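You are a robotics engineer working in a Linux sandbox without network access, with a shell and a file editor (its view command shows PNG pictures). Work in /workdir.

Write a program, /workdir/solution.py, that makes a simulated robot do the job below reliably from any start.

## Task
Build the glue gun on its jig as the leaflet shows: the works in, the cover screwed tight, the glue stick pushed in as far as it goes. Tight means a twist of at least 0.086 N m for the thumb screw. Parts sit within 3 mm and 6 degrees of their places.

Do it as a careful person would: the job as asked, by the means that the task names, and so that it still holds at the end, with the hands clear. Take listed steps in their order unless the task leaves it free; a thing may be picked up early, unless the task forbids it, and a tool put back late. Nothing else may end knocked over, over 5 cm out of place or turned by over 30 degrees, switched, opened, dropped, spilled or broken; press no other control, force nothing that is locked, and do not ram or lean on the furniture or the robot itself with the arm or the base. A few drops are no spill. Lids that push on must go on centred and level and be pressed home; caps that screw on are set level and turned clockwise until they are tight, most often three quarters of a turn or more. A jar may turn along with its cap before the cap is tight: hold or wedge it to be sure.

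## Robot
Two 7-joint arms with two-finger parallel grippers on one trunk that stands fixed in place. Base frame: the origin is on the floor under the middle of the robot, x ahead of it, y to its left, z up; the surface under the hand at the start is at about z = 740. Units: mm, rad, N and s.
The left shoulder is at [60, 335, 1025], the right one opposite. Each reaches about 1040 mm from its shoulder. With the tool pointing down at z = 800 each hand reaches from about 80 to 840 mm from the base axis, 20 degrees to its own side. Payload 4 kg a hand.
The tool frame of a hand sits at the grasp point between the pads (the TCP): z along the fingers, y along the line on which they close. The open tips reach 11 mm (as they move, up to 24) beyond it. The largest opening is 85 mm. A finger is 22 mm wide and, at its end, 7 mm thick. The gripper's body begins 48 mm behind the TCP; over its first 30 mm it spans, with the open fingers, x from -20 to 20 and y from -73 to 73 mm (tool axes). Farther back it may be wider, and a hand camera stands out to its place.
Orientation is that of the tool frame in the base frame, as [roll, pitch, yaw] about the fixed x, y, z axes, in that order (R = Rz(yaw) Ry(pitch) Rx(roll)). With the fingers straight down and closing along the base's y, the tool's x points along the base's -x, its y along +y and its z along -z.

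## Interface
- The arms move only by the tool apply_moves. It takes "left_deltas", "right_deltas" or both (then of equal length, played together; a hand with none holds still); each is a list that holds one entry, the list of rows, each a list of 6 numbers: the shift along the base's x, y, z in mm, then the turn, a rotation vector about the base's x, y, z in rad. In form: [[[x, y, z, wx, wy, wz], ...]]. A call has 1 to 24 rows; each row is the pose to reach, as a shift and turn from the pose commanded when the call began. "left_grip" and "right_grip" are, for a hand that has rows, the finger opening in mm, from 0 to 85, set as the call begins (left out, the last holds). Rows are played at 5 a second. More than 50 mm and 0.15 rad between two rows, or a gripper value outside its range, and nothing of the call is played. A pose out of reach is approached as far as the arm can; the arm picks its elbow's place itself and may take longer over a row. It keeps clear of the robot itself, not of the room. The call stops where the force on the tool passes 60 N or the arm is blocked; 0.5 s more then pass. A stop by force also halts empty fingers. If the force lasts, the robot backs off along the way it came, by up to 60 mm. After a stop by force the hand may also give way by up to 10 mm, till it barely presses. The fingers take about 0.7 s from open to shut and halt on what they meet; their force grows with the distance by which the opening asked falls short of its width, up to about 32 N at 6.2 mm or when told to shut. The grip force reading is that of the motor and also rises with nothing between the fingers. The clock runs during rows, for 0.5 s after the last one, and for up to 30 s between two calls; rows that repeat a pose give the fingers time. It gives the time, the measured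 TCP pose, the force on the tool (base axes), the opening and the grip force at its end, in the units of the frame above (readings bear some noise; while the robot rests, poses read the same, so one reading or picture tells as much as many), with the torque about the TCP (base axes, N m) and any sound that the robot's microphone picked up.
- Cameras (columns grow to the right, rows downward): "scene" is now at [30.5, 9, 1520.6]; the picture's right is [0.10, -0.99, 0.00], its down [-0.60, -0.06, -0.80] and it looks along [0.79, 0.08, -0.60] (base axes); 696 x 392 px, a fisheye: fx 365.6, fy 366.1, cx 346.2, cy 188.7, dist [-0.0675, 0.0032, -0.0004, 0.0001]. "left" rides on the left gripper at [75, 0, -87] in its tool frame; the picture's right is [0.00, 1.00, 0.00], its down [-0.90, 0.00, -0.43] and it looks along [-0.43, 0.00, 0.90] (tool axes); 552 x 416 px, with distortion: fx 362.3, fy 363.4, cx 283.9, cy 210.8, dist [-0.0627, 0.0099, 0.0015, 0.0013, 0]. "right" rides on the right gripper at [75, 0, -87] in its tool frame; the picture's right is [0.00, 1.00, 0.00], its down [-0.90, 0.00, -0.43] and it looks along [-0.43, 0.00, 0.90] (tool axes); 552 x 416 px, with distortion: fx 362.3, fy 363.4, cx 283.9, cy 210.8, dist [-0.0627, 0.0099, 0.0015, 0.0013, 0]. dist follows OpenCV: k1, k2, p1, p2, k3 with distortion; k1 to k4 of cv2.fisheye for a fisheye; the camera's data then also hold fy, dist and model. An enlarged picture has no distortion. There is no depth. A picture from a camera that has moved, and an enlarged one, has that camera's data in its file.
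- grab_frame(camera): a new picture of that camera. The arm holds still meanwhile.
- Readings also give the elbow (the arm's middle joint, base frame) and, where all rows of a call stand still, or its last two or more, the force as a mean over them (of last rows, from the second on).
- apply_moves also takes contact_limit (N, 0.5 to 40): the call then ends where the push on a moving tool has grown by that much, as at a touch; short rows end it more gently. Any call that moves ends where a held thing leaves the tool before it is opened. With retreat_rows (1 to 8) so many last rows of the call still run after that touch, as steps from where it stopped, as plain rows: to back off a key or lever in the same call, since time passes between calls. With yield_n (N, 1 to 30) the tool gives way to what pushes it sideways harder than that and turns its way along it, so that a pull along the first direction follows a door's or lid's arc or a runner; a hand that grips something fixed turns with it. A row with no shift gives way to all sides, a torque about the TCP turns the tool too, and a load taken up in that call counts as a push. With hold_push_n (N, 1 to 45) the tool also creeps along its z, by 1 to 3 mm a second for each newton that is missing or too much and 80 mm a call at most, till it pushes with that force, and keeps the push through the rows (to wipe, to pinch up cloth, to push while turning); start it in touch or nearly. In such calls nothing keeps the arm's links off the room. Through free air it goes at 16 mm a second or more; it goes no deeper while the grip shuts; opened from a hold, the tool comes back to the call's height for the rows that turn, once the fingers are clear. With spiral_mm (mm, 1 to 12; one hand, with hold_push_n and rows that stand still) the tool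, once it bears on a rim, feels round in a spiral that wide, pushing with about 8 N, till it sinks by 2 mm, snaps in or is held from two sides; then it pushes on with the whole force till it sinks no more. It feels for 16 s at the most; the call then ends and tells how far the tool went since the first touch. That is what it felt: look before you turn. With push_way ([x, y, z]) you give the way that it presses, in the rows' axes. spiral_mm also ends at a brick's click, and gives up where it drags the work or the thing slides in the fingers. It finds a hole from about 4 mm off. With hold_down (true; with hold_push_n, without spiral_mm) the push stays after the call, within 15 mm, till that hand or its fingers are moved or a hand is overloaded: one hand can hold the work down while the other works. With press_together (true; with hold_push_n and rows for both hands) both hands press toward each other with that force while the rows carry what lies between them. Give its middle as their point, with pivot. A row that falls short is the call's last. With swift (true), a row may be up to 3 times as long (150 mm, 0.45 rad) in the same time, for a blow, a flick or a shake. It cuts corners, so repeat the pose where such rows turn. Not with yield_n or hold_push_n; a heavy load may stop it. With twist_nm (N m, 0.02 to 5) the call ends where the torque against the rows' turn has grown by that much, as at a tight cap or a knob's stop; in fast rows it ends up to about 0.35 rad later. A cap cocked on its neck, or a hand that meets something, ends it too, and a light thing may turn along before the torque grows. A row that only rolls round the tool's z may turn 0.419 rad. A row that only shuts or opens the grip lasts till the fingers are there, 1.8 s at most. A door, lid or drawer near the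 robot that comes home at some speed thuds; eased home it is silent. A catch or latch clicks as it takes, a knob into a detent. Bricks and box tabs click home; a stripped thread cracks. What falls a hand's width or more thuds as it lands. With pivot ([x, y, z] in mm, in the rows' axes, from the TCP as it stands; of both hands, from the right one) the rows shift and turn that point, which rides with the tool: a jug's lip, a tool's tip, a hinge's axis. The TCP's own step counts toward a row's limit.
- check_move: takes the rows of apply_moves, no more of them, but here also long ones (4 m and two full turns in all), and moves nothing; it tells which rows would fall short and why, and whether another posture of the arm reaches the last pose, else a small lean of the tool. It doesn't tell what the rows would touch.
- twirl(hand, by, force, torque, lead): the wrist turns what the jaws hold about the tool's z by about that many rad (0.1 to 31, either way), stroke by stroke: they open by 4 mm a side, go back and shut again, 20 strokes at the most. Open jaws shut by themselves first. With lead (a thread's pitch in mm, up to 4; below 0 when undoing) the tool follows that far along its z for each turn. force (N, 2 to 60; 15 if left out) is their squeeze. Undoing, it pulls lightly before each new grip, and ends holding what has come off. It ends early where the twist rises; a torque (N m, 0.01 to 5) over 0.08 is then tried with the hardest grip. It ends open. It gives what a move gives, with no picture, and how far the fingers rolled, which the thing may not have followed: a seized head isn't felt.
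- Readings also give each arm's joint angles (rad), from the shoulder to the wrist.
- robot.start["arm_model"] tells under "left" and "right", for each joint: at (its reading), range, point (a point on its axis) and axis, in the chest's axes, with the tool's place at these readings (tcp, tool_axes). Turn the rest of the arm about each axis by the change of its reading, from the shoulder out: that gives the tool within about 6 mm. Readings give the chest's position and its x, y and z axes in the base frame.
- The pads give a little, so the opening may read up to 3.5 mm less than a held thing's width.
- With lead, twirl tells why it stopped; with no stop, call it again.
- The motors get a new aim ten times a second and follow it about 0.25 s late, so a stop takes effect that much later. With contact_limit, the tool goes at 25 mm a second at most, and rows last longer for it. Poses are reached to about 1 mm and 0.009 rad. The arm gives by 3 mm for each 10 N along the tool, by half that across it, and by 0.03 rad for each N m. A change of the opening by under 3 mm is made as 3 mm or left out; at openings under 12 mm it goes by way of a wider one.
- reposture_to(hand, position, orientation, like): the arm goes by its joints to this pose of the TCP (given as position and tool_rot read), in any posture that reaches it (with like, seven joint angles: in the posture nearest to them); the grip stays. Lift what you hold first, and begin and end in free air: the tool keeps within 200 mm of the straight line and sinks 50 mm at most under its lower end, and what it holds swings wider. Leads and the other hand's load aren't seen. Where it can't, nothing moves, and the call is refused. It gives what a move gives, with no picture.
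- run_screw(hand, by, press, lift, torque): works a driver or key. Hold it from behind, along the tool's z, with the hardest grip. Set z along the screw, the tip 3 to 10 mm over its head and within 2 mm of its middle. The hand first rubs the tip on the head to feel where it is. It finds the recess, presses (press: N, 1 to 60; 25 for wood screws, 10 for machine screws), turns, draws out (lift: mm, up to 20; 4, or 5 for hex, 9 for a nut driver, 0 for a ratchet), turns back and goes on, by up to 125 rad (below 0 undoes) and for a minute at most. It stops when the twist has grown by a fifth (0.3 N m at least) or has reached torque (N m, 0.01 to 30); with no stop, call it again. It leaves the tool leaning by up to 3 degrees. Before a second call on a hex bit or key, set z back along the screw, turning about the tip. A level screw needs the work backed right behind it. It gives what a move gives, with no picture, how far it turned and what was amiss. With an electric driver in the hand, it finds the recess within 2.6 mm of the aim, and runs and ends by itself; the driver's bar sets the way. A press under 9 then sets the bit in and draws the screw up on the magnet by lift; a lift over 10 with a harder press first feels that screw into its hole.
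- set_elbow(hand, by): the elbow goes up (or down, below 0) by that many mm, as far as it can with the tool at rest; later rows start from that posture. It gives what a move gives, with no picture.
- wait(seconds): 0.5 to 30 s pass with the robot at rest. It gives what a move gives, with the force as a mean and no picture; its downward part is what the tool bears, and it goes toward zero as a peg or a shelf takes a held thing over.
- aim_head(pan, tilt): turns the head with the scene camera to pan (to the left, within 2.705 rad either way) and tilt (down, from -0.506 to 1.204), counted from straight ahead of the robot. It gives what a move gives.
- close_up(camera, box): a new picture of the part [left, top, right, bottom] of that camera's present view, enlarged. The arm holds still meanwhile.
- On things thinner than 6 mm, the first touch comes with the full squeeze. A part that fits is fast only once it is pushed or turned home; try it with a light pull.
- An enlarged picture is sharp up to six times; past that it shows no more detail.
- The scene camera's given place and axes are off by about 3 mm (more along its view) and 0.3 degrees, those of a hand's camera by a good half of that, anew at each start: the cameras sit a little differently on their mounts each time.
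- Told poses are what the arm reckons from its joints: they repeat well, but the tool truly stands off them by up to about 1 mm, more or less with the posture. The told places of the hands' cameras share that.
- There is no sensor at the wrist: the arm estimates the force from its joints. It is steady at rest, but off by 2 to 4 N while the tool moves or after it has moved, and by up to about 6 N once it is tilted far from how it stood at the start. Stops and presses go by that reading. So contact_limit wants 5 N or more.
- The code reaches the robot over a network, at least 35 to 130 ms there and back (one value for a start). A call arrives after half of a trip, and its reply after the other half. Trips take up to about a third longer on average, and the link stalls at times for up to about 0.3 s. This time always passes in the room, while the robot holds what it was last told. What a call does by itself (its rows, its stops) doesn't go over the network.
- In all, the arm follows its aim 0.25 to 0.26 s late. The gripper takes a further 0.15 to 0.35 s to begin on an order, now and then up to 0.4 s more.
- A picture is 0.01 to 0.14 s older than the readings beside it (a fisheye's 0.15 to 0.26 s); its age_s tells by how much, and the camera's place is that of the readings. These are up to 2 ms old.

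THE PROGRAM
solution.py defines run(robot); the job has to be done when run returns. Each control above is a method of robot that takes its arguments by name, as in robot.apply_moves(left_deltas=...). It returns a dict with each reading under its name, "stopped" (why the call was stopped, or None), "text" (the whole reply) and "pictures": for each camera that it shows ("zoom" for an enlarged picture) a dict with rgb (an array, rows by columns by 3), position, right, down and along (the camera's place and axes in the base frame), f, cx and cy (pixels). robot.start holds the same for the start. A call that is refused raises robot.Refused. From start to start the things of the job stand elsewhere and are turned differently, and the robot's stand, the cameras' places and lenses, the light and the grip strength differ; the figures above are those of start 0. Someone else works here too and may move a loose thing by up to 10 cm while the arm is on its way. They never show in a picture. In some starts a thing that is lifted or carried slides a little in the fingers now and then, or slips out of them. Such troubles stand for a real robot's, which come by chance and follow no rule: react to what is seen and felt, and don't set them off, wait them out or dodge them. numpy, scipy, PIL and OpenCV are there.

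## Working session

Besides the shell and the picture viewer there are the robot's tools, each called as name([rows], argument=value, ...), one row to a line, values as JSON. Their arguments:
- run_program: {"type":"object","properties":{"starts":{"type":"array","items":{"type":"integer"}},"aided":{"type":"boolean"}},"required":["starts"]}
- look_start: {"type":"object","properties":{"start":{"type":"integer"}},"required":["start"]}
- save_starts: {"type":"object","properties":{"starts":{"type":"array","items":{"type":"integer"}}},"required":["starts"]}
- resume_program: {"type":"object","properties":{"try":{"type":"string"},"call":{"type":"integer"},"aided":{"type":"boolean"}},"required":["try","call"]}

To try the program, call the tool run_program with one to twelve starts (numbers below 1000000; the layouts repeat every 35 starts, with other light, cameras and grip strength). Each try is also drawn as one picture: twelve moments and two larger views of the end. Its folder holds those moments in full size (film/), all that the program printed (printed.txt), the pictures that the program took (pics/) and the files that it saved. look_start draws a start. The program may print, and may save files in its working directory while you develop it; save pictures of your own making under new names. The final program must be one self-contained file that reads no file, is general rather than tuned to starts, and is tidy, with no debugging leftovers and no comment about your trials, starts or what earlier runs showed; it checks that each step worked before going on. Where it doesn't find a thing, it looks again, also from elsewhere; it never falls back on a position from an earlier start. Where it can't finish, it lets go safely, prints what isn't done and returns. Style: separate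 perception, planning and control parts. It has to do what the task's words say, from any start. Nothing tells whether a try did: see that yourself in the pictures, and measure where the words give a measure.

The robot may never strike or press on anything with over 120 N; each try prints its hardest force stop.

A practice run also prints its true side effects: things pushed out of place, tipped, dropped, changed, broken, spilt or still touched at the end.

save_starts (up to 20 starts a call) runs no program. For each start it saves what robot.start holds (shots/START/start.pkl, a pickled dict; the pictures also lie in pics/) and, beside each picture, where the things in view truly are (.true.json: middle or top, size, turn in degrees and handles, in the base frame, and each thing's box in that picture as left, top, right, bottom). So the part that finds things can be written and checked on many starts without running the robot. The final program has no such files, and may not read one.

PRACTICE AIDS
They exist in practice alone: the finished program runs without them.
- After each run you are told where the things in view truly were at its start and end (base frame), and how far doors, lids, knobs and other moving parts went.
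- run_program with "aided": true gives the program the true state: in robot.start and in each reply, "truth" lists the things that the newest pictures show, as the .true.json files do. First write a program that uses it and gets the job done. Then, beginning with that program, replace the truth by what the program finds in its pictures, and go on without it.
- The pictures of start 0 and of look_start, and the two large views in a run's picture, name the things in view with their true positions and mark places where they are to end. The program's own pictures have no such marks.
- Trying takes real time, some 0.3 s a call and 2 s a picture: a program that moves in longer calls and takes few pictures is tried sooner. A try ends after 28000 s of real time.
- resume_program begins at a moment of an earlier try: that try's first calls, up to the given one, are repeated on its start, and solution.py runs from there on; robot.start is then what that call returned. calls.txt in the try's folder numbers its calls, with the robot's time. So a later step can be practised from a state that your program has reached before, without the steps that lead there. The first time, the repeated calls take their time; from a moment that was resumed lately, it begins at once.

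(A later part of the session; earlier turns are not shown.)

```bash
cd /workdir/runs && for s in 0 2 14 19 1 4; do echo "== $s"; sed -n '/== the glue stick/,$p' 039_start$s/log.txt | cut -c1-170 | head -64; done
```

```text
== 0
1663 c836 == the glue stick
1672 c840   measure stick ok (0.78 0.98 False) at [ 798.2 -274.5  762.5] moved [ 3.9 -1.8 -5. ] up (0.00 0.00 1.00) (n142 n143)
1672 c840  plan stick (right 7 final 2.98 15 5) 0.6s
1684 c845  pick ((0.78 133.04) (0.08 0.34)) width 6.80 
1691 c848   held ((0.83 48.54) (0.83 50.87)) [-0.1 -0.3  0.   0.   0.   0.1] n144
1691 c848   anchor cover (0.70 61.94) [-0.7 -0.1 -0. ] rise 0.01 
1698 c851  drive
1699 c852     at [174.9   0.2  33.4] F [ 0.2 -4.6 -0.1] 
1707 c854     at [98.6  1.3 31.6] F [-0.4  1.2 -2.6] stop
1709 c855     at [97.5  1.3 32.8] F [-0.2 -2.1 -0.9] stop
1709 c855    feel again 3 True [-0.2 -2.1 -0.9]
1710 c856     at [97.7  0.9 32.4] F [ 1.1 -2.3 -2.1] 
1713 c858     at [96.7  0.  69.9] F [-1.2  0.4 -0.5] 
1718 c862   anchor cover (0.63 418.06) [0.6 4.6 1.5] rise -0.19 
1718 c862   measure stick ok (0.86 1.08 False) at [739.7 -56.1 765.2] moved [-0.5  0.2 -0.9] up (-0.00 -0.00 1.00) (n145 n146)
1718 c862   error stick ([-42.   -0.3  -1.7] [ 0.   0.  -1.4]) 
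1718 c862 == the last check of the trigger
1726 c866   anchor cover (0.61 208.96) [0.5 0.2 0. ] rise 0.43 
1726 c866   measure trigger ok (0.48 1.18 False) at [687.  -22.6 764.8] moved [-0.4  2.   0.1] up (-0.01 0.05 1.00) (n147 n148)
1726 c866   error trigger ([0. 0. 0.] [ 2.9  0.7 -5.9]) 
1726 c866  plan lever (right 15 final 2.72 2 2) 0.2s
1726 c866  swing
1739 c870     at [ -4.6 -82.1  31.6] F [-0.3 -1.3  0.5] 
1740 c871     at [  2.3 -81.3  31.4] F [-0.4 -0.9 -0.2] 
1742 c872     at [  2.6 -81.5  68.3] F [-0.7 -0.7 -0.1] 
1747 c876   anchor cover (0.57 259.57) [-0.6 -0.2 -0.1] rise -0.50 
1747 c876   measure trigger ok (0.37 1.13 False) at [687.  -25.1 764.6] moved [ 0.6 -2.4 -0.2] up (-0.01 0.05 1.00) (n149 n150)
1747 c876   error trigger ([ 0.   0.1 -0.1] [2.8 0.8 0.4]) 
1753 c877 == end
== 2
1495 c781 == the glue stick
1503 c785   measure stick ok (0.85 0.92 False) at [ 749.  -276.   762.4] moved [ 4.4 -3.  -5.1] up (0.00 0.00 1.00) (n122 n123)
1503 c785  plan stick (right 7 final 2.71 0 0) 0.8s
1523 c792  pick ((0.82 153.38) (0.96 0.12)) width 6.60 
1525 c794   held ((0.88 69.64) (0.88 70.92)) [ 0.   0.1  0.  -0.   0.  -0.2] n124
1525 c794   anchor cover (0.54 37.73) [-1.   0.7  0.8] rise -0.07 
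1532 c797  drive
1533 c798     at [171.8  -0.2  34.7] F [-1.3 -3.4 -0.4] 
1540 c800     at [96.1  0.3 33.3] F [-0.1  1.9 -0.6] stop
1542 c801     at [95.   0.5 33.1] F [-0.4  2.4 -2.3] stop
1542 c801    feel again 3 True [-0.4  2.4 -2.3]
1543 c802     at [95.  -0.  33.4] F [ 0.3 -0.5 -3.5] 
1547 c804     at [94.6 -0.  72.1] F [0.5 2.6 0.2] 
1552 c808   anchor cover (0.61 380.79) [0.3 4.1 0.4] rise 0.35 
1552 c808   measure stick ok (0.72 1.03 False) at [690.6 -57.2 766.9] moved [ 0.  -0.2  1.8] up (-0.00 -0.00 1.00) (n125 n126)
1552 c808   error stick ([-42.8  -0.    0. ] [ 0.   0.  -1.1]) 
1552 c808 == the last check of the trigger
1560 c812   anchor cover (0.59 209.12) [ 0.8 -0.1 -0. ] rise -0.39 
1560 c812   measure trigger ok (0.32 1.04 False) at [638.1 -26.2 764.4] moved [-0.4  1.2 -0.3] up (-0.01 0.05 1.00) (n127 n128)
1560 c812   error trigger ([-0.1 -0.1 -0.4] [ 2.9  0.8 -1.6]) 
1565 c813 == end
== 14
2112 c1097 == the glue stick
2123 c1102   measure stick ok (0.79 0.93 False) at [ 799.  -225.7  763.9] moved [ 3.5 -0.1 -3.6] up (0.00 -0.00 1.00) (n171 n172)
2123 c1102  plan stick (right 7 final 4.68 21 15) 0.8s
2133 c1107  pick ((0.76 95.69) (1.21 0.20)) width 6.80 
2135 c1109   held ((0.86 93.08) (0.88 96.06)) [0.6 0.4 0.2 0.  0.2 0. ] n173
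2135 c1109   anchor cover (0.60 118.61) [-1.8  2.1  0.6] rise 0.71 
2142 c1112  drive
2142 c1113     at [178.2  -0.   33.5] F [-3.  -6.4  0.2] 
2150 c1115     at [99.6 -0.  32.7] F [-1.2 -1.1 -0.1] stop
2152 c1116     at [97.8  0.1 33.2] F [-1.3 -2.8 -1.2] stop
2152 c1116    feel again 3 True [-1.3 -2.8 -1.2]
2153 c1117     at [97.9 -0.4 33.2] F [ 0.4 -3.3 -1.2] 
2156 c1119     at [97.5 -1.4 70.9] F [-0.9 -1.4 -0.1] 
2162 c1123   anchor cover (0.71 365.98) [1.  6.  0.7] rise -0.26 
2162 c1123   measure stick ok (0.68 1.07 False) at [742.1  -3.8 766.7] moved [ 0.6 -1.5  0.9] up (-0.00 -0.00 1.00) (n174 n175)
2162 c1123   error stick ([-42.7  -0.   -0.2] [ 0.   0.1 -1.7]) 
2162 c1123 == the last check of the trigger
2170 c1127   anchor cover (0.58 198.83) [0.2 0.5 0.1] rise -0.01 
2170 c1127   measure trigger ok (0.41 1.11 False) at [689.4  24.8 764.9] moved [ 0.5 -1.8  0.2] up (-0.01 0.05 1.00) (n176 n177)
2170 c1127   error trigger ([-0.1 -0.1  0.2] [2.9 1.  4.8]) 
2170 c1127  plan lever (right 15 final 6.35 12 12) 0.2s
2170 c1127  swing
2183 c1131     at [  5.  -88.5  34.2] F [-1.5  0.   0.1] 
2185 c1132     at [ -3.3 -89.5  34.7] F [-1.6 -0.7 -0.2] 
2186 c1133     at [ -3.  -89.6  72.2] F [-2.3  0.4 -1.1] 
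2192 c1137   anchor cover (0.62 277.15) [-0.3 -0.5 -0. ] rise -0.46 
2192 c1137   measure trigger ok (0.40 1.02 False) at [688.5  26.9 764.7] moved [-0.6  2.6 -0.2] up (-0.01 0.05 1.00) (n178 n179)
2192 c1137   error trigger ([-0.1  0.1 -0.1] [ 2.9  0.8 -2.3]) 
2198 c1138 == end
== 19
1469 c770 == the glue stick
1478 c774   measure stick ok (0.83 0.98 False) at [ 798.7 -374.5  762.2] moved [ 0.5 -3.4 -4.9] up (-0.00 -0.00 1.00) (n130 n131)
1478 c774  plan stick (right 7 final 2.05 15 0) 0.6s
1491 c780  pick ((0.82 119.95) (0.27 0.08)) width 6.70 
1498 c783   held ((0.87 63.24) (0.87 64.04)) [ 0.1 -0.   0.   0.  -0.   0.3] n132
1498 c783   anchor cover (0.67 54.94) [-0.8 -0.4  0. ] rise 0.22 
1506 c787    feel again 2 False [ 2.  -6.9  0.5]
1506 c787  drive
1507 c788     at [176.2   0.9  33.1] F [ 2.  -7.   0.5] 
1515 c790     at [96.2  1.5 32.3] F [ 2.5 -1.4  0.8] stop
1517 c791     at [95.7  1.6 31.9] F [ 2.7 -0.6 -0.3] stop
1517 c791    feel again 3 True [ 2.7 -0.6 -0.3]
1518 c792     at [95.8  1.3 32.1] F [ 3.1 -1.1 -0.7] 
1521 c794     at [94.8 -0.1 69.6] F [ 0.8  0.7 -0.3] 
1528 c798   anchor cover (0.69 458.46) [1.2 4.1 0.9] rise 0.56 
1528 c798   measure stick ok (0.79 1.06 False) at [ 739.6 -156.7  766.7] moved [ 0.3 -1.2  1.3] up (-0.00 0.00 1.00) (n133 n134)
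1528 c798   error stick ([-41.8   0.   -0.2] [ 0.  0. -1.]) 
1528 c798 == the last check of the trigger
1536 c802   anchor cover (0.61 220.99) [ 0.6 -0.2 -0.3] rise -0.31 
1536 c802   measure trigger ok (0.41 1.06 False) at [ 686.7 -122.8  764.3] moved [-0.3  2.2 -0.4] up (-0.02 0.05 1.00) (n135 n136)
1536 c802   error trigger ([-0.1  0.1 -0.4] [ 2.9  0.7 -6.4]) 
1536 c802  plan lever (right 15 final 2.78 2 2) 0.2s
1536 c802  swing
1545 c805     at [ -4.6 -80.2  31.3] F [0.9 0.1 2.7] 
1546 c806     at [  2.5 -79.8  31.9] F [ 0.5 -0.2  0.5] 
1548 c807     at [  3.  -80.2  69.6] F [ 2.   0.2 -0.6] 
1554 c811   anchor cover (0.68 259.28) [-0.2  0.1  0.1] rise -0.16 
1554 c811   measure trigger ok (0.41 0.96 False) at [ 687.  -125.4  764.4] moved [ 0.5 -2.5  0.1] up (-0.02 0.05 1.00) (n137 n138)
1554 c811   error trigger ([-0.   0.1 -0.3] [2.9 0.9 0.1]) 
1558 c812 == end
== 1
1704 c868 == the glue stick
1712 c872   measure stick ok (0.62 0.98 False) at [ 748.4 -324.3  762.3] moved [ 3.1 -2.  -5.2] up (0.00 -0.00 1.00) (n135 n136)
1712 c872  plan stick (right 7 final 1.22 0 0) 0.8s
1724 c877  pick ((0.81 146.76) (0.52 0.05)) width 6.80 
1726 c879   held ((0.86 53.61) (0.77 73.60)) [ 0.3 -0.1  0.1 -0.  -0.1  0. ] n137
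1726 c879   anchor cover (0.62 51.23) [-0.1 -0.5  0.1] rise -0.45 
1733 c882  drive
1734 c883     at [173.    0.5  33. ] F [-0.5 -7.1 -1.4] 
1742 c885     at [92.2  0.2 31.7] F [-0.1  0.5 -0.6] stop
1744 c886     at [90.2  1.2 31.9] F [ 2.1 -2.4 -1.7] stop
1746 c887     at [90.   1.2 31.8] F [ 2.  -3.1 -1.5] stop
1746 c887    feel again 4 True [ 2.  -3.1 -1.5]
1747 c888     at [90.1  1.1 32. ] F [ 2.8 -3.3 -2.2] 
1750 c890     at [88.9  0.4 70.1] F [-0.3 -0.5 -0.1] 
1755 c894   anchor cover (0.41 164.76) [ 1.2 -0.4  1.8] rise -0.15 n138
1755 c894   measure stick ok (0.74 1.07 False) at [ 690.9 -102.   766.6] moved [-0.3 -0.4  1. ] up (0.00 0.00 1.00) (n139 n140)
1755 c894   error stick ([-51.5  -0.8  -0.3] [ 0.   0.  -1.3]) 
1755 c894  plan stick (right 7 final 1.67 10 9) 0.4s
1766 c898  drive
1767 c899     at [94.7 -0.5 34.7] F [-1.6 -0.7  1.2] 
1769 c900     at [92.5  0.6 34.8] F [-2.   0.   0.1] stop
1772 c901     at [91.   0.7 34.7] F [-1.4 -0.8  0. ] stop
1772 c901    feel again 2 True [-1.4 -0.8  0. ]
1773 c902     at [91.3  0.5 35.1] F [-0.5 -1.  -0.7] 
1776 c904     at [91.6  0.3 73. ] F [-0.3 -1.  -0.2] 
1781 c908   anchor cover (0.35 49.85) [0.1 0.5 0.8] rise -0.32 n141
1781 c908   measure stick ok (0.78 1.10 False) at [692.3 -99.4 766.3] moved [-0.2 -0.6  0.8] up (-0.00 -0.00 1.00) (n142 n143)
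1781 c908   error stick ([-53.5   0.2  -0.6] [ 0.   0.  -1.1]) 
1781 c908  plan stick (right 7 final 1.94 0 0) 0.5s
1797 c913  drive
1798 c914     at [85.8  0.4 35.6] F [-1.3 -1.5  1.1] 
1800 c915     at [72.4  2.2 34. ] F [ -1.1 -16.8   1. ] 
1801 c916     at [72.4  2.1 34. ] F [ -1.2 -16.8   0.7] 
1805 c918     at [55.9 -0.  72.3] F [ 0.1 -0.2 -0.2] 
1811 c922   anchor cover (0.32 32.67) [1.6 6.  1.7] rise 0.11 n144
1811 c922   measure stick ok (0.84 1.19 False) at [693.1 -88.1 766. ] moved [-0.6 -1.7  2.2] up (0.00 0.00 1.00) (n145 n146)
1811 c922   error stick ([-58.9  -0.9  -0.9] [ 0.  0. -1.]) 
1811 c922  plan stick (right 7 final 2.40 5 4) 0.4s
1822 c926  drive
1823 c927     at [89.6 -0.2 35.3] F [-2.3 -2.1 -0.3] 
1825 c928     at [80.5  1.3 34.8] F [ -0.2 -15.1  -1.6] 
1826 c929     at [80.5  1.2 34.8] F [ -0.2 -15.   -1.7] 
1830 c931     at [66.3  0.4 72.1] F [-0.1 -0.8  0. ] 
1836 c935   anchor cover (0.31 18.16) [1.  5.1 1.4] rise 0.02 n147
1836 c935   measure stick ok (0.89 1.12 False) at [694.5 -80.4 765.9] moved [-0.7 -1.2  1.1] up (0.00 -0.00 1.00) (n148 n149)
1836 c935   error stick ([-61.5  -0.6  -1. ] [-0.  -0.  -0.9]) 
1836 c935  plan stick (right 7 final 2.75 0 0) 0.4s
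1847 c939  drive
1848 c940     at [87.4 -0.4 33.9] F [-1.  -0.4  0.7] 
1850 c941     at [80.2  0.9 33.9] F [  0.5 -16.   -0.1] 
1851 c942     at [80.2  0.8 33.8] F [  0.5 -16.   -0.1] 
1855 c944     at [65.3 -0.1 71.3] F [-0.3 -0.6 -0.4] 
1861 c948   anchor cover (0.32 23.19) [0.2 4.8 0.7] rise 0.07 n150
1861 c948   measure stick ok (0.87 1.14 False) at [694.7 -74.7 766.3] moved [-1.  -1.1  1.5] up (0.00 0.00 1.00) (n151 n152)
1861 c948   error stick ([-62.4  -0.7  -0.6] [ 0.  -0.   0.1]) 
1861 c948  plan stick (right 7 final 2.87 0 0) 0.4s
1872 c952  drive
1873 c953     at [86.8 -0.5 32.9] F [-0.5 -1.5 -1.2] 
1875 c954     at [81.   1.1 32. ] F [  1.3 -16.4   0.2] 
1876 c955     at [81.   1.1 32.1] F [  1.3 -16.4   0.2] 
1880 c957     at [65.6  0.7 69.8] F [-0.7 -0.2  0.2] 
1886 c961   anchor cover (0.31 7.08) [0.8 2.3 1.1] rise -0.23 n153
1886 c961   measure stick ok (0.87 1.13 False) at [695.5 -70.4 765.7] moved [-0.7 -0.8  1.2] up (0.00 0.00 1.00) (n154 n155)
1886 c961   error stick ([-64.3  -0.7  -1.2] [ 0.   0.  -0.6]) 
== 4
1472 c767 == the glue stick
1480 c771   measure stick ok (0.61 0.97 False) at [ 755.5 -275.2  763.4] moved [ 1.3 -0.6 -3.3] up (0.00 0.00 1.00) (n127 n128)
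1480 c771  plan stick (right 7 final 2.03 15 0) 0.7s
1490 c776  pick ((0.82 120.54) (0.22 0.04)) width 6.80 
1497 c779   held ((0.79 68.98) (0.80 69.53)) [-0.  -0.3  0.  -0.   0.  -0.2] n129
1497 c779   anchor cover (0.51 29.94) [-2.7  4.4  1.4] rise 0.20 
1506 c783    feel again 2 False [-0.6 -5.7 -0.1]
1506 c783  drive
1507 c784     at [175.6   0.1  32.8] F [-0.6 -5.6 -0.2] 
1516 c786     at [75.5  3.1 31.5] F [  1.1 -14.7   0. ] 
1517 c787     at [75.5  3.  31.5] F [  1.1 -14.8   0. ] 
1521 c789     at [60.6 -0.5 69. ] F [-0.5  0.2  0.1] 
1527 c793   anchor cover (0.34 50.80) [2.2 5.3 1.9] rise -0.14 n130
1527 c793   measure stick ok (0.89 1.14 False) at [690.7 -35.4 766.1] moved [-1.2 -3.1  1.3] up (-0.00 -0.00 1.00) (n131 n132)
1527 c793   error stick ([-58.4  -0.6  -0.8] [-0.  -0.  -1.1]) 
1527 c793  plan stick (right 7 final 2.69 0 0) 0.4s
1537 c797  drive
1539 c798     at [87.6  0.  36.6] F [ 0.4  0.8 -0.2] 
1541 c799     at [86.7  0.4 35.6] F [ 0.2 -1.2 -0.7] stop
1542 c800     at [86.8  0.2 35.9] F [-0.4 -1.7 -0.5] 
1545 c802     at [86.4  0.1 74. ] F [ 0.4  1.9 -0.8] 
1551 c806   anchor cover (0.31 18.07) [ 0.1  3.3 -0. ] rise -0.46 n133
1551 c806   measure stick ok (0.90 1.13 False) at [691.7 -35.2 766.1] moved [0.1 0.2 0.8] up (0.00 0.00 1.00) (n134 n135)
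1551 c806   error stick ([-55.4   0.1  -0.8] [ 0.   0.  -0.2]) 
1551 c806  plan stick (right 7 final 2.67 10 9) 0.4s
1561 c810  drive
1562 c811     at [91.4  0.1 35.3] F [-1.2  1.   0.6] 
1565 c812     at [78.9  2.3 35. ] F [ -2.  -15.9   0.6] 
1566 c813     at [78.9  2.3 34.9] F [ -1.8 -15.8   0.7] 
1570 c815     at [62.6 -0.3 73.1] F [-1.  -0.1 -1.6] 
1576 c819   anchor cover (0.28 -20.45) [0. 0. 0.] rise 0.00 n136
1576 c819   measure stick ok (0.77 1.16 False) at [694.  -25.3 766.8] moved [ 0.8 -1.6  2.1] up (0.00 0.00 1.00) (n137 n138)
1576 c819   error stick ([-65.1   3.   -0.1] [ 0.   0.  -0.4]) 
1576 c819  plan stick (right 7 final 7.87 0 0) 0.4s
1592 c824  drive
1593 c825     at [84.3  1.1 32.5] F [0.1 0.5 0.7] 
1595 c826     at [82.6  1.6 32.7] F [ -1.3 -17.    1.8] 
1596 c827     at [82.5  1.7 32.6] F [ -1.1 -16.8   1.7] 
1600 c829     at [66.1 -0.3 68.6] F [-1.2  1.2 -0.5] 
1606 c833   anchor cover (0.32 19.59) [0.8 6.2 1.9] rise -0.18 n139
1606 c833   measure stick ok (0.89 1.13 False) at [692.2 -25.1 765.7] moved [-0.8 -0.5 -0.3] up (-0.00 0.00 1.00) (n140 n141)
1606 c833   error stick ([-59.4  -0.4  -1.2] [ 0.   0.  -1.6]) 
1606 c833  plan stick (right 7 final 2.30 0 0) 0.4s
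1617 c837  drive
1618 c838     at [86.1 -0.2 32.4] F [-1.9  2.1 -1.1] 
1621 c839     at [77.3  1.9 32. ] F [  0.2 -13.8  -0.7] 
1622 c840     at [77.2  1.8 31.9] F [  0.2 -13.7  -0.6] 
1626 c842     at [61.8 -0.1 70.8] F [-0.9  0.6  0.3] 
1632 c846   anchor cover (0.29 -17.30) [0. 0. 0.] rise 0.00 n142
1632 c846   measure stick ok (0.87 1.13 False) at [694.1 -17.5 767. ] moved [ 0.2 -1.1  2.4] up (0.00 0.00 1.00) (n143 n144)
1632 c846   error stick ([-66.7   2.1   0.1] [ 0.  0. -0.]) 
1632 c846  plan stick (right 7 final 16.13 40 40) 0.4s
1643 c850  drive
1644 c851     at [100.3   0.6  31.7] F [ 0.3 -1.1  3. ] 
1646 c852     at [97.7  2.3 32.9] F [ -1.7 -16.5   5.6] 
1647 c853     at [97.3  2.4 33.1] F [ -1.4 -16.    5.4] 
1650 c855     at [82.4 -0.4 68. ] F [-1.   1.3 -0.4] 
1658 c859   anchor cover (0.28 -24.80) [0. 0. 0.] rise 0.00 n145
1658 c859   measure stick ok (0.88 1.16 False) at [693.4 -17.5 766.7] moved [-0.7 -0.  -0.3] up (0.00 0.00 1.00) (n146 n147)
1658 c859   error stick ([-66.8   1.4  -0.2] [ 0.   0.  -0.3]) 
1658 c859 TROUBLE the stick does not go home
1658 c859 == end
```

```bash
cd /workdir/runs && for s in 5 7; do echo "== $s"; sed -n '/== the screw 3/,$p' 039_start$s/log.txt | cut -c1-190 | head -60; done; sed -n 781,790p 039_start4/calls.txt | cut -c1-300
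```

```text
== 5
1297 c690 == the screw 3
1306 c694   measure screw 3 ok (0.63 0.66 False) at [ 543.5 -244.9  761.5] moved [-0.7  2.3  0. ] up (-0.00 0.00 1.00) (n116 n117)
1306 c694  plan screw (right 16.00 final 3.83 0 0) 0.8s
1316 c699  pick ((0.63 21.53) (0.47 0.27)) width 16.00 
1324 c702   held ((0.68 18.05) (0.68 17.27)) [ 0.2  0.2  0.  -0.2 -0.7 -0. ] n118
1324 c702   anchor cover (0.68 102.53) [-0.4  0.9  0.3] rise 0.21 
1330 c705    feel again 2 False [-4.4  0.4  6. ]
1330 c705   lower 1.83 xy [ 0.2  0.3 -0.2 -0.2 -0.3] F [-4.4  0.4  6. ]
1337 c708   lower -2.57 xy [ 0.1 -0.7  0.  -0.  -0.2] F [ 0.4 -2.  -0.4]
1346 c714   anchor cover (0.69 271.52) [ 0.5 -0.5 -0.2] rise 0.11 
1346 c714   measure screw 3 ok (0.66 0.50 False) at [549.1 -89.2 783.9] moved [-0.4  0.4 -0.1] up (-0.00 0.00 1.00) (n119 n120)
1346 c714   error screw 3 ([ 0.3 -0.6  4.8] [-0.  0.  0.]) 
1346 c714  strokes (right 170 0)
1351 c716   anchor cover (0.76 83.78) [-0.3 -0.   0.1] rise 0.09 
1495 c783   anchor cover (0.71 74.28) [-0.9 -0.6 -0.5] rise 0.09 
1500 c788   anchor cover (0.70 72.35) [-0.1 -0.  -0. ] rise 0.17 
1502 c789   alike 0.93 0.12 0.11 n123
1507 c793   anchor cover (0.71 264.43) [ 0.5 -0.6 -0.2] rise 0.24 
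1507 c793   measure screw 3 ok (0.61 0.50 False) at [547.5 -88.6 780.3] moved [-0.5 -0.1  1.3] up (-0.00 -0.00 1.00) (n124 n125)
1507 c793   error screw 3 ([ 0.1 -0.7  1.3] [-0.  0. -0.]) 
1507 c793 == the glue stick
1514 c797   measure stick ok (0.57 0.93 False) at [ 748.8 -275.   762.6] moved [-3.6  2.7 -0.9] up (0.00 0.00 1.00) (n126 n127)
1514 c797  plan stick (right 7 final 1.09 0 0) 0.8s
1526 c802  pick ((0.79 137.72) (0.18 0.05)) width 6.70 
1528 c804   held ((0.84 51.75) (0.85 55.13)) [ 0.2 -0.   0.1 -0.  -0.1  0. ] n128
1528 c804   anchor cover (0.60 46.96) [-0.5 -0.8  0.8] rise -0.26 
1537 c808    feel again 2 False [-0.9 -4.6  0.6]
1537 c808  drive
1538 c809     at [176.    1.1  29.4] F [-0.9 -4.5  0.7] 
1546 c811     at [73.9  3.9 28.7] F [  0.6 -12.9  -2. ] 
1547 c812     at [74.   3.9 28.6] F [  0.8 -13.1  -2.2] 
1551 c814     at [59.7 -0.5 66.6] F [-2.1 -1.2 -2.2] 
1557 c818   anchor cover (0.21 -112.48) [0. 0. 0.] rise 0.00 n129
1557 c818   measure stick ok (0.51 0.66 False) at [693.5 -37.8 762.6] moved [-0.7 -1.5 -2.3] up (-0.00 0.00 1.00) (n130 n131)
1557 c818   error stick ([-66.5   3.2  -4.3] [0.  0.  0.5]) 
1557 c818  plan stick (right 7 final 17.01 30 30) 0.4s
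1568 c822  drive
1569 c823    ! apply_moves stopped in row 3 (right hand): the held thing left the tool; the commanded pose is now the measured one ()
1569 c823     at [96.3 -0.4 33.7] F [-0.1 -2.5  1.4] stop
1571 c824     at [80.6 -0.2 34.6] F [ 0.3 -1.6 -0.7] 
1572 c825     at [80.3  0.2 34.9] F [-1.4 -0.4 -0.3] 
1575 c827     at [81.1 -0.5 72.5] F [-1.2 -1.4 -1.2] 
1581 c831   anchor cover (0.20 -151.48) [0. 0. 0.] rise 0.00 n132
1581 c831   measure stick ok (0.51 0.47 False) at [695.6 -40.1 758.4] moved [ 2.1 -2.4 -4.2] up (-0.03 -0.00 1.00) (n133 n134)
1581 c831   error stick ([-64.1   5.3  -8.5] [ -0.   -1.6 -17.5]) 
1581 c831  plan stick NONE 1.8s
1581 c831  plan stick NONE 3.7s
1581 c831  SCOOP None
1591 c835   anchor cover (0.23 -87.34) [0. 0. 0.] rise 0.00 n135
1591 c835   measure stick ok (0.57 0.72 False) at [665.7 -20.9 758.5] moved [-29.9  19.2   0.1] up (0.00 -0.00 1.00) (n136 n137)
1591 c835   error stick ([-83.2 -24.7  -8.4] [  0.    0.  -45.8]) 
1591 c835  plan stick NONE 1.9s
1591 c835  plan stick NONE 3.8s
1591 c835  SCOOP None
1602 c840 find_large right board ([ 640. -277.  752.] [ 640. -277.  752.] [ 642. -278.  752.])
1602 c843 find_large left board ([628. 210. 748.] [629. 211. 748.] [630. 211. 748.])
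1602 c845 find_large leaflet ([886.  -4. 872.] [875.  -3. 872.])
1602 c866 find_parts ((stick [805. -11. 744.] (203 173 103)))
1624 c871   measure stick ok (0.63 0.88 False) at [798.8 -27.7 747.1] moved [ -5.8 -16.9   3.6] up (-0.00 0.00 1.00) (n138 n139)
1624 c871   error stick ([-76.9 108.5 -19.8] [ 0.  -0.   0.7]) 
== 7
1356 c742 == the screw 3
1364 c746   measure screw 3 ok (0.66 0.68 False) at [ 542.7 -200.2  761.4] moved [-1.4 -0.1 -0.1] up (-0.00 -0.00 1.00) (n128 n129)
1364 c746  plan screw (right 16.00 final 3.83 0 0) 0.8s
1373 c751  pick ((0.70 25.73) (0.27 0.65)) width 16.10 
1381 c754   held ((0.73 19.76) (0.73 19.93)) [ 0.2  0.1  0.1 -0.2 -0.6 -0. ] n130
1381 c754   anchor cover (0.56 69.86) [-0.2  0.3  0. ] rise -0.06 
1385 c756   lower -2.90 xy [-0.1 -0.6  0.2 -0.1  0.2] F [-1.4  0.5 -1.3]
1393 c762   anchor cover (0.68 248.98) [ 0.2 -0.1  0.1] rise 0.72 
1393 c762   measure screw 3 ok (0.71 0.50 False) at [547.9 -89.7 784.2] moved [ 0.3 -0.4  0.5] up (-0.00 -0.00 1.00) (n131 n132)
1393 c762   error screw 3 ([ 0.5 -0.1  5.1] [-0. -0.  0.]) 
1393 c762  strokes (right 170 0)
1399 c764   anchor cover (0.76 82.79) [-0.1  0.3  0.1] rise 1.22 
1531 c831   anchor cover (0.72 75.66) [-0.1 -0.1 -0.2] rise 0.56 
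1536 c836   anchor cover (0.73 73.04) [-0.1  0.  -0. ] rise 0.44 
1538 c837   alike 0.98 0.10 0.11 n135
1542 c841   anchor cover (0.68 250.86) [-0.  -0.9 -0.2] rise 0.54 
1542 c841   measure screw 3 ok (0.61 0.50 False) at [547.1 -89.4 780.4] moved [-0.6 -0.7  1.4] up (-0.00 0.00 1.00) (n136 n137)
1542 c841   error screw 3 ([ 0.2 -0.3  1.4] [-0.  0. -0.]) 
1542 c841  strokes (right 170 0)
1547 c843   anchor cover (0.74 81.48) [ 0.2  0.4 -0. ] rise 0.90 
1603 c874   anchor cover (0.71 69.93) [-0.1  0.4  0. ] rise 0.63 
1608 c879   anchor cover (0.73 71.37) [-0.1 -0.   0.1] rise 0.76 
1610 c880   alike 0.92 0.09 0.09 n140
1614 c884   anchor cover (0.71 264.72) [ 0.  -0.6 -0.1] rise 0.64 
1614 c884   measure screw 3 ok (0.60 0.50 False) at [547.2 -89.3 780.3] moved [-0.4 -0.6  1.2] up (-0.00 -0.00 1.00) (n141 n142)
1614 c884   error screw 3 ([ 0.3 -0.3  1.2] [-0.  0. -0.]) 
1614 c884 == the glue stick
1622 c888   measure stick ok (0.69 0.95 False) at [ 748.3 -275.2  762.7] moved [ 2.7 -0.6 -4.8] up (0.00 -0.00 1.00) (n143 n144)
1622 c888  plan stick (right 7 final 1.08 0 0) 0.8s
1633 c893  pick ((0.80 138.37) (0.21 0.07)) width 6.80 
1635 c895   held ((0.80 59.37) (0.80 61.03)) [ 0.2 -0.3  0.1 -0.  -0.1 -0.2] n145
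1635 c895   anchor cover (0.64 44.11) [-0.1 -0.2  0.2] rise 0.35 
1645 c900    feel again 3 True [-1.2 -0.5 -3.1]
1652 c904    feel again 2 True [-0.8 -0.2 -1.3]
1663 c910    feel again 4 True [ 0.2  0.4 -1.9]
1670 c914    feel again 2 True [ 1.8  0.6 -1.8]
1681 c920    feel again 4 True [ 0.3  0.2 -2.9]
1688 c924    feel again 2 True [-0.7  0.5 -3.1]
1697 c929    feel again 3 True [-1.   0.9 -3.9]
1703 c933    feel again 2 True [-1.7  1.  -1.2]
1710 c937    feel again 2 True [ 0.4  2.  -2.3]
1721 c943    feel again 4 True [ 0.1 -1.3 -2.2]
1728 c947    feel again 2 True [ 1.  -0.8 -3.1]
1736 c951    feel again 2 True [-0.4 -0.5 -3.5]
1743 c955    feel again 2 True [-0.4  0.  -2. ]
1749 c959    feel again 2 True [ 0.2  0.1 -2.6]
1755 c963    feel again 2 True [ 0.9 -0.2 -0.5]
1756 c964  LAY DOWN 6.50
1764 c967    feel again 2 True [0.3 0.6 0.5]
1764 c967   lower 6.02 xy [ 2.5  0.4  0.1  0.1 -0.1] F [0.3 0.6 0.5]
1772 c973   measure stick ok (0.71 0.91 False) at [371.1  -1.2 742.4] moved [-1.5 -1.6 -7.4] up (0.00 -0.00 1.00) (n146 n147)
1772 c973  plan stick (right 7 final 2.99 0 0) 0.9s
1782 c978  pick ((0.88 176.48) (0.73 0.09)) width 6.50 
1785 c980   held ((0.86 48.14) (0.86 50.28)) [-0.1 -0.1  0.   0.   0.   0.1] n148
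1785 c980   anchor cover (0.65 51.40) [ 0.3 -0.1  0.2] rise 0.53 
1791 c983    ! apply_moves stopped in row 13 (right hand): the held thing left the tool; the commanded pose is now the measured one ()
1792 c984    feel again 2 False [ 0.   0.2 -0.6]
1792 c984  LAY DOWN 0.00
1801 c990   anchor cover (0.64 524.26) [0.  2.  0.9] rise 0.04 
1801 c990   measure stick ok (0.82 0.93 False) at [ 689.9 -161.8  763.5] moved [  0.4 -32.1 -21.7] up (0.05 -0.00 1.00) (n149 n150)
781 1501.2 s apply_moves
782 1504.8 s apply_moves
783 1506.3 s apply_moves
784 1507.3 s apply_moves
785 1512.4 s apply_moves
786 1516.0 s apply_moves
787 1517.0 s apply_moves
788 1519.2 s apply_moves
789 1521.0 s apply_moves
790 1522.7 s apply_moves
```

```bash
cd /workdir/runs && for s in 3 6 15 8; do echo "== $s"; sed -n '/== the screw 1/,$p' 039_start$s/log.txt | grep -v "anchor\|held" | cut -c1-170 | tail -48; done
```

```text
== 3
 938 c497   measure screw 2 ok (0.61 0.50 False) at [ 703.6 -106.5  783.5] moved [ 0.8 -0.1 -0.1] up (0.00 -0.00 1.00) (n96 n97)
 938 c497   error screw 2 ([-0.4 -0.4  4.5] [-0. -0. -0.]) 
 938 c497  strokes (right 170 0)
1086 c572   alike 0.97 0.15 0.16 n100
1091 c576   measure screw 2 ok (0.58 0.50 True) at [ 703.8 -106.   779.7] moved [-0.8  0.5  0.6] up (0.00 -0.00 1.00) (n101 n102)
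1091 c576   error screw 2 ([-0.7 -0.4  0.6] [-0. -0.  0.]) 
1091 c576 == the screw 3
1099 c580   measure screw 3 ok (0.43 0.59 True) at [ 546.  -250.4  756.9] moved [-8.3  6.2 11.5] up (-0.00 -0.00 1.00) (n103 n104)
1099 c580  plan screw (right 16.00 final 1.98 0 0) 0.8s
1105 c582  PICK FAILED ((0.23 -4.64) (0.25 0.13)) width 22.90 15.60
1110 c586   measure screw 3 ok (0.61 0.73 False) at [ 543.3 -249.4  762. ] moved [-2.6  1.   5.1] up (-0.00 0.00 1.00) (n105 n106)
1110 c586  plan screw (right 16.00 final 1.98 0 0) 0.7s
1119 c591  pick ((0.66 24.21) (0.40 0.04)) width 15.20 
1125 c595   lower -0.72 xy [-0.  -0.  -0.1  0.1 -0.2] F [0.3 0.6 3.2]
1133 c601   measure screw 3 ok (0.62 0.50 False) at [ 548.  -140.5  784.7] moved [-0.4 -1.1 -1.1] up (0.00 0.00 1.00) (n108 n109)
1133 c601   error screw 3 ([-0.  -0.6  5.7] [ 0.  0. -0.]) 
1133 c601  strokes (right 170 0)
1276 c676   alike 0.98 0.14 0.15 n112
1280 c680   measure screw 3 ok (0.59 0.50 True) at [ 548.2 -139.8  780.4] moved [-0.  -0.1  1.3] up (-0.00 0.00 1.00) (n113 n114)
1280 c680   error screw 3 ([ 0.2 -0.6  1.3] [-0.  0.  0.]) 
1280 c680  strokes (right 170 0)
1349 c719   alike -0.48 0.09 0.14 n117
1353 c723   measure screw 3 ok (0.59 0.50 True) at [ 547.6 -138.7  780.4] moved [-0.2 -0.3  1.4] up (-0.00 0.00 1.00) (n118 n119)
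1353 c723   error screw 3 ([ 0.2 -0.6  1.4] [ 0.  0. -0.]) 
1353 c723  strokes (right 170 0)
1422 c762   alike 0.97 0.13 0.14 n122
1426 c766   measure screw 3 ok (0.60 0.50 False) at [ 547.6 -138.8  780.4] moved [-0.1 -0.2  1.3] up (-0.00 0.00 1.00) (n123 n124)
1426 c766   error screw 3 ([ 0.2 -0.6  1.3] [-0.  0. -0.]) 
1426 c766  strokes (right 170 0)
1495 c805   alike 0.99 0.12 0.15 n127
1499 c809   measure screw 3 ok (0.57 0.50 True) at [ 547.4 -138.7  780.4] moved [-0.1 -0.2  1.4] up (-0.00 -0.00 1.00) (n128 n129)
1499 c809   error screw 3 ([ 0.2 -0.6  1.4] [-0.  0. -0.]) 
1499 c809  strokes (right 170 0)
1568 c848   alike 1.00 0.14 0.14 n132
1573 c852   measure screw 3 ok (0.60 0.50 False) at [ 547.5 -138.7  780.5] moved [-0.2  0.   1.5] up (-0.00 0.00 1.00) (n133 n134)
1573 c852   error screw 3 ([ 0.1 -0.6  1.5] [ 0.  0. -0.]) 
1573 c852  strokes (right 170 0)
1641 c891   alike 0.99 0.13 0.15 n137
1645 c895   measure screw 3 ok (0.58 0.50 True) at [ 548.1 -139.1  780.4] moved [-0.1 -0.1  1.4] up (-0.00 -0.00 1.00) (n138 n139)
1645 c895   error screw 3 ([ 0.2 -0.7  1.4] [-0.  0. -0.]) 
1645 c895  strokes (right 170 0)
1714 c934   alike 0.96 0.08 0.09 n142
1719 c938   measure screw 3 ok (0.59 0.50 True) at [ 547.4 -138.7  780.5] moved [-0.3 -0.2  1.5] up (-0.00 0.00 1.00) (n143 n144)
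1719 c938   error screw 3 ([ 0.1 -0.6  1.5] [0. 0. 0.]) 
1719 c938  strokes (right 170 0)
1788 c977   alike 0.99 0.14 0.15 n147
1788 c977 TROUBLE the screw 3 does not get tight
1788 c977 == end
== 6
 950 c490    feel again 2 True [-1.3 -0.5  0.2]
 950 c490   lower 6.24 xy [ 1.2 -0.1 -0.5 -0.3 -0.1] F [-1.3 -0.5  0.2]
 958 c493   lower -1.56 xy [ 0.5  0.6 -0.1 -0.  -0.2] F [-0.2 -0.5  2. ]
 969 c499   measure screw 2 ok (0.70 0.50 False) at [753.4  43.3 784.6] moved [ 0.  -0.4 -0.4] up (0.00 0.00 1.00) (n94 n95)
 969 c499   error screw 2 ([0.1 0.6 5.5] [ 0. -0.  0.]) 
 969 c499  strokes (left 105 19)
1222 c610   alike 0.99 0.18 0.19 n98
1227 c614   measure screw 2 ok (0.68 0.50 False) at [753.6  43.3 779.3] moved [ 0.7 -0.6  0.3] up (-0.00 0.00 1.00) (n99 n100)
1227 c614   error screw 2 ([0.1 1.  0.3] [-0.  0. -0.]) 
1227 c614 == the screw 3
1235 c618   measure screw 3 ok (0.67 1.00 False) at [ 593.3 -145.   762.1] moved [-0.6  0.2  0.6] up (-0.00 -0.00 1.00) (n101 n102)
1235 c618  plan screw (left 16.00 final 3.95 5 4) 0.7s
1243 c623  pick ((0.73 27.22) (0.31 0.14)) width 15.60 
1249 c627   lower -2.48 xy [ 0.2 -0.8 -0.1  0.2 -0. ] F [-1.  -0.3  1.4]
1257 c633   measure screw 3 ok (0.67 0.50 False) at [597.9  11.2 784.5] moved [0.6 0.7 0.5] up (-0.00 -0.00 1.00) (n104 n105)
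1257 c633   error screw 3 ([0.  0.3 5.5] [-0. -0. -0.]) 
1257 c633  strokes (left 170 0)
1410 c709   alike 0.98 0.22 0.22 n108
1415 c713   measure screw 3 ok (0.66 0.50 False) at [597.7  10.8 780.4] moved [0.  0.  1.4] up (-0.00 0.00 1.00) (n109 n110)
1415 c713   error screw 3 ([-0.   0.1  1.4] [0. 0. 0.]) 
1415 c713  strokes (left 170 0)
1486 c752   alike 0.97 0.22 0.20 n113
1491 c756   measure screw 3 ok (0.65 0.50 False) at [597.6  10.5 780.4] moved [ 0.  -0.2  1.4] up (-0.00 -0.00 1.00) (n114 n115)
1491 c756   error screw 3 ([-0.   0.1  1.4] [-0.  0.  0.]) 
1491 c756  strokes (left 170 0)
1563 c795   alike 0.99 0.21 0.21 n118
1568 c799   measure screw 3 ok (0.66 0.50 False) at [597.6  10.3 780.4] moved [-0.1  0.   1.4] up (-0.00 0.00 1.00) (n119 n120)
1568 c799   error screw 3 ([-0.   0.1  1.4] [0. 0. 0.]) 
1568 c799  strokes (left 170 0)
1641 c838   alike 0.97 0.22 0.20 n123
1646 c842   measure screw 3 ok (0.65 0.50 False) at [597.7  10.  780.4] moved [ 0.  -0.1  1.4] up (-0.00 -0.00 1.00) (n124 n125)
1646 c842   error screw 3 ([-0.   0.1  1.4] [-0.  0.  0.]) 
1646 c842  strokes (left 170 0)
1716 c881   alike 0.99 0.21 0.20 n128
1721 c885   measure screw 3 ok (0.64 0.50 False) at [598.2   9.8 780.4] moved [-0.1 -0.1  1.3] up (-0.00 -0.00 1.00) (n129 n130)
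1721 c885   error screw 3 ([-0.   0.1  1.3] [-0.  0.  0.]) 
1721 c885  strokes (left 170 0)
1795 c924   alike 0.98 0.22 0.22 n133
1800 c928   measure screw 3 ok (0.65 0.50 False) at [598.7   9.1 780.4] moved [ 0.1 -0.1  1.4] up (-0.00 0.00 1.00) (n134 n135)
1800 c928   error screw 3 ([-0.   0.1  1.4] [0. 0. 0.]) 
1800 c928  strokes (left 170 0)
1870 c967   alike 0.99 0.20 0.20 n138
1875 c971   measure screw 3 ok (0.65 0.50 False) at [598.9   8.8 780.4] moved [-0.1 -0.1  1.4] up (-0.00 0.00 1.00) (n139 n140)
1875 c971   error screw 3 ([-0.   0.1  1.4] [ 0.  0. -0.]) 
1875 c971  strokes (left 170 0)
1947 c1010   alike 0.99 0.21 0.21 n143
1947 c1010 TROUBLE the screw 3 does not get tight
1947 c1010 == end
== 15
1918 c1036   alike 0.91 0.12 0.13 n148
1923 c1040   measure screw 2 ok (0.53 0.50 True) at [ 705.  -106.2  780.1] moved [-0.5  0.4  1.1] up (0.00 -0.00 1.00) (n149 n150)
1923 c1040   error screw 2 ([-0.2 -0.1  1.1] [-0. -0. -0.]) 
1923 c1040 == the screw 3
1931 c1044   measure screw 3 ok (0.57 0.66 True) at [ 704.7 -202.4  751.4] moved [-1.3  0.4 -0.1] up (0.00 -0.00 -1.00) (n151 n152)
1931 c1044  plan screw (right 3.80 stage 29.40 34 55) 5.9s
1952 c1050  pick ((0.70 37.28) (0.75 0.22)) width 3.60 
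1965 c1055   lower -0.44 xy [ 0.4 -0.1  0.   0.   0. ] F [ 0.8 -0.5 -1.3]
1977 c1061   measure screw 3 ok (0.67 0.90 False) at [450.7   0.4 748.3] moved [0.3 0.6 0.7] up (-0.00 1.00 -0.00) (n154 n155)
1977 c1061  plan screw (right 16.00 final 13.10 49 39) 0.8s
1991 c1067  pick ((0.72 38.32) (0.24 0.12)) width 15.60 
2003 c1073    feel again 2 True [ 2.6 -1.   2.5]
2003 c1073   lower 3.16 xy [-0.1  0.4  0.   0.3 -0.1] F [ 2.6 -1.   2.5]
2011 c1076   lower -2.24 xy [-0.2  0.2 -0.   0.  -0.1] F [ 2.6 -1.7  1.8]
2021 c1082   measure screw 3 ok (0.59 0.50 True) at [ 549.9 -141.7  783.5] moved [ 0.6 -1.1 -0.8] up (-0.00 -0.00 1.00) (n157 n158)
2021 c1082   error screw 3 ([-0.1 -0.1  4.5] [-0.  0. -0.]) 
2021 c1082  strokes (right 170 0)
2166 c1157   alike 0.95 0.10 0.10 n161
2170 c1161   measure screw 3 ok (0.58 0.50 True) at [ 549.1 -141.4  780.4] moved [-0.2  0.5  1.4] up (-0.00 0.00 1.00) (n162 n163)
2170 c1161   error screw 3 ([-0.7 -0.4  1.4] [-0.  0. -0.]) 
2170 c1161  strokes (right 170 0)
2241 c1200   alike 0.76 0.07 0.07 n166
2246 c1204   measure screw 3 ok (0.59 0.50 True) at [ 549.3 -141.3  780.5] moved [-0.   0.5  1.4] up (-0.00 -0.00 1.00) (n167 n168)
2246 c1204   error screw 3 ([-0.7 -0.4  1.4] [-0.  0.  0.]) 
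2246 c1204  strokes (right 170 0)
2317 c1243   alike 0.90 0.11 0.08 n171
2322 c1247   measure screw 3 ok (0.61 0.50 False) at [ 549.4 -141.2  780.4] moved [-0.1  0.7  1.4] up (-0.00 0.00 1.00) (n172 n173)
2322 c1247   error screw 3 ([-0.7 -0.4  1.4] [-0.  0. -0.]) 
2322 c1247  strokes (right 170 0)
2394 c1286   alike 0.90 0.11 0.10 n176
2399 c1290   measure screw 3 ok (0.61 0.50 False) at [ 549.3 -141.4  780.4] moved [-0.3  0.2  1.4] up (-0.00 0.00 1.00) (n177 n178)
2399 c1290   error screw 3 ([-0.7 -0.4  1.4] [-0.  0. -0.]) 
2399 c1290  strokes (right 170 0)
2468 c1329   alike 0.81 0.09 0.09 n181
2472 c1333   measure screw 3 ok (0.61 0.50 False) at [ 549.5 -141.2  780.4] moved [-0.3  0.5  1.4] up (-0.00 -0.00 1.00) (n182 n183)
2472 c1333   error screw 3 ([-0.7 -0.4  1.4] [-0.  0.  0.]) 
2472 c1333  strokes (right 170 0)
2541 c1372   alike 0.91 0.07 0.10 n186
2546 c1376   measure screw 3 ok (0.60 0.50 True) at [ 549.2 -141.4  780.4] moved [-0.4  0.4  1.4] up (-0.00 -0.00 1.00) (n187 n188)
2546 c1376   error screw 3 ([-0.7 -0.4  1.4] [-0.  0. -0.]) 
2546 c1376  strokes (right 170 0)
2617 c1415   alike 0.91 0.10 0.10 n191
2621 c1419   measure screw 3 ok (0.61 0.50 False) at [ 548.9 -141.4  780.4] moved [-0.3  0.6  1.4] up (-0.00 -0.00 1.00) (n192 n193)
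2621 c1419   error screw 3 ([-0.7 -0.4  1.4] [-0.  0. -0.]) 
2621 c1419  strokes (right 170 0)
2691 c1458   alike 0.98 0.11 0.11 n196
2691 c1458 TROUBLE the screw 3 does not get tight
2691 c1458 == end
== 8
1069 c549   measure screw 2 ok (0.70 1.01 False) at [451.   -0.6 747.8] moved [0.3 0.1 0.2] up (0.00 1.00 -0.00) (n97 n98)
1069 c549  plan screw (right 16.00 final 11.69 49 40) 0.5s
1079 c554  pick ((0.73 38.91) (0.13 0.18)) width 15.60 
1089 c559    feel again 2 False [-4.3 -0.7  5.8]
1089 c559   lower 5.28 xy [ 0.5  0.3  0.  -0.3 -0.1] F [-4.3 -0.7  5.8]
1097 c562   lower 1.68 xy [ 0.7  0.  -0.   0.1 -0.3] F [-2.   0.5  3.3]
1104 c565   lower 1.68 xy [ 0.4  0.1 -0.  -0.1 -0.2] F [-1.1  0.4  2.1]
1117 c572   measure screw 2 NOTFOUND (0.51 0.30 True) at [753.4  -7.6 788.3] moved [0. 0. 0.] up (0.00 0.00 1.00) (n100 n101)
1125 c578 find_large right board ([ 665. -233.  752.] [ 665. -233.  752.] [ 665. -233.  752.])
1125 c581 find_large left board ([678. 261. 748.] [679. 262. 748.] [679. 262. 748.])
1125 c583 find_large leaflet ([922.  25. 872.] [922.  25. 872.])
1125 c604 find_parts ((stick [ 772. -252.  768.] (214 40)) (screw 2 [ 713. -124.  748.] (60)) (screw 3 [756.  -3. 779.] (20)))
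1141 c608   measure screw 2 ok (0.64 0.89 False) at [ 710.8 -122.   748.2] moved [-2.1  2.2  0.1] up (0.00 1.00 0.00) (n102 n103)
1141 c608  plan screw (right 3.80 stage 25.39 0 0) 4.5s
1154 c613  pick ((0.68 29.33) (0.62 0.38)) width 3.60 
1161 c617   lower 0.27 xy [ 0.2  0.3 -0.1  0.  -0.1] F [-0.3  0.4  0.6]
1169 c623   measure screw 2 ok (0.70 1.08 False) at [452.5   0.9 747.8] moved [ 2.2  0.6 -0.5] up (0.00 1.00 -0.00) (n105 n106)
1169 c623  plan screw (right 16.00 final 14.21 49 40) 0.5s
1180 c628  pick ((0.70 36.34) (0.42 0.23)) width 15.60 
1191 c632  LAY DOWN 15.60
1200 c635    feel again 2 True [-0.5 -0.2  1. ]
1200 c635   lower -0.83 xy [0.  0.4 0.1 0.3 0.2] F [-0.5 -0.2  1. ]
1211 c641   measure screw 2 NOTFOUND (0.20 0.14 True) at [449.9   0.4 750.7] moved [0. 0. 0.] up (-0.02 -0.00 1.00) (n108 n109)
1215 c646 find_large right board ([ 665. -233.  753.] [ 665. -233.  752.] [ 665. -233.  752.])
1215 c649 find_large left board ([677. 261. 748.] [679. 262. 748.] [679. 262. 748.])
1215 c651 find_large leaflet ([922.  25. 872.] [922.  25. 872.])
1215 c672 find_parts ((stick [ 772. -255.  768.] (229 44 41)) (screw 2 [440. -42. 748.] (57)) (screw 3 [756.  -3. 779.] (22)))
1230 c676   measure screw 2 ok (0.69 0.86 False) at [440.9 -40.7 748. ] moved [ 1.   1.2 -0. ] up (0.00 1.00 -0.00) (n110 n111)
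1230 c676  plan screw (right 16.00 final 14.28 49 39) 0.4s
1240 c681  pick ((0.75 40.20) (0.61 0.07)) width 15.60 
1241 c682   TRAVEL SHORT right [-272.7  -29.6    2.   -21.9   96.5  -82.7] goal [744.2 -21.9 840. ] [ 601.9 -121.1   27.    10.7] roll 116.02
1241 c682  LAY DOWN 0.00
1252 c688   measure screw 2 ok (0.68 0.84 False) at [457.4 -51.  748.2] moved [  4.5 -12.7   0.3] up (0.00 1.00 -0.00) (n112 n113)
1252 c688  plan screw (right 16.00 final 14.28 49 39) 0.4s
1261 c693  pick ((0.75 40.56) (0.64 0.42)) width 15.60 
1280 c701    feel again 3 False [-0.8 -0.9  7.8]
1280 c701   lower 6.04 xy [ 2.5  0.5  0.8 -0.7 -0.1] F [-0.8 -0.9  7.8]
1288 c704   lower 6.04 xy [ 0.9  0.4  0.7 -0.4  0.1] F [-3.1 -1.2  9.7]
1296 c707   lower 5.94 xy [ 2.1 -0.8  0.6 -0.3  0.1] F [-2.7  0.1  8.5]
1304 c713    feel again 2 True [0.5 0.2 1. ]
1304 c713   lower 5.72 xy [ 0.6  0.5  0.3 -0.3  0. ] F [0.5 0.2 1. ]
1312 c716   lower 5.72 xy [ 0.7 -0.7  0.2  0.1  0. ] F [-1.2  0.2  0.1]
1320 c719   lower 0.72 xy [ 0.6 -0.2  0.3 -0.2  0.2] F [-0.5  0.4  1.8]
1328 c725   measure screw 2 ok (0.69 0.50 False) at [753.7  -5.7 783.9] moved [ 0.1 -0.4 -3.5] up (0.00 -0.00 1.00) (n116 n117)
1328 c725   error screw 2 ([-0.5  0.3  4.9] [ 0. -0.  0.]) 
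1328 c725  strokes None
1328 c725 TROUBLE no hand can turn the screw 2
1328 c725 == end
```

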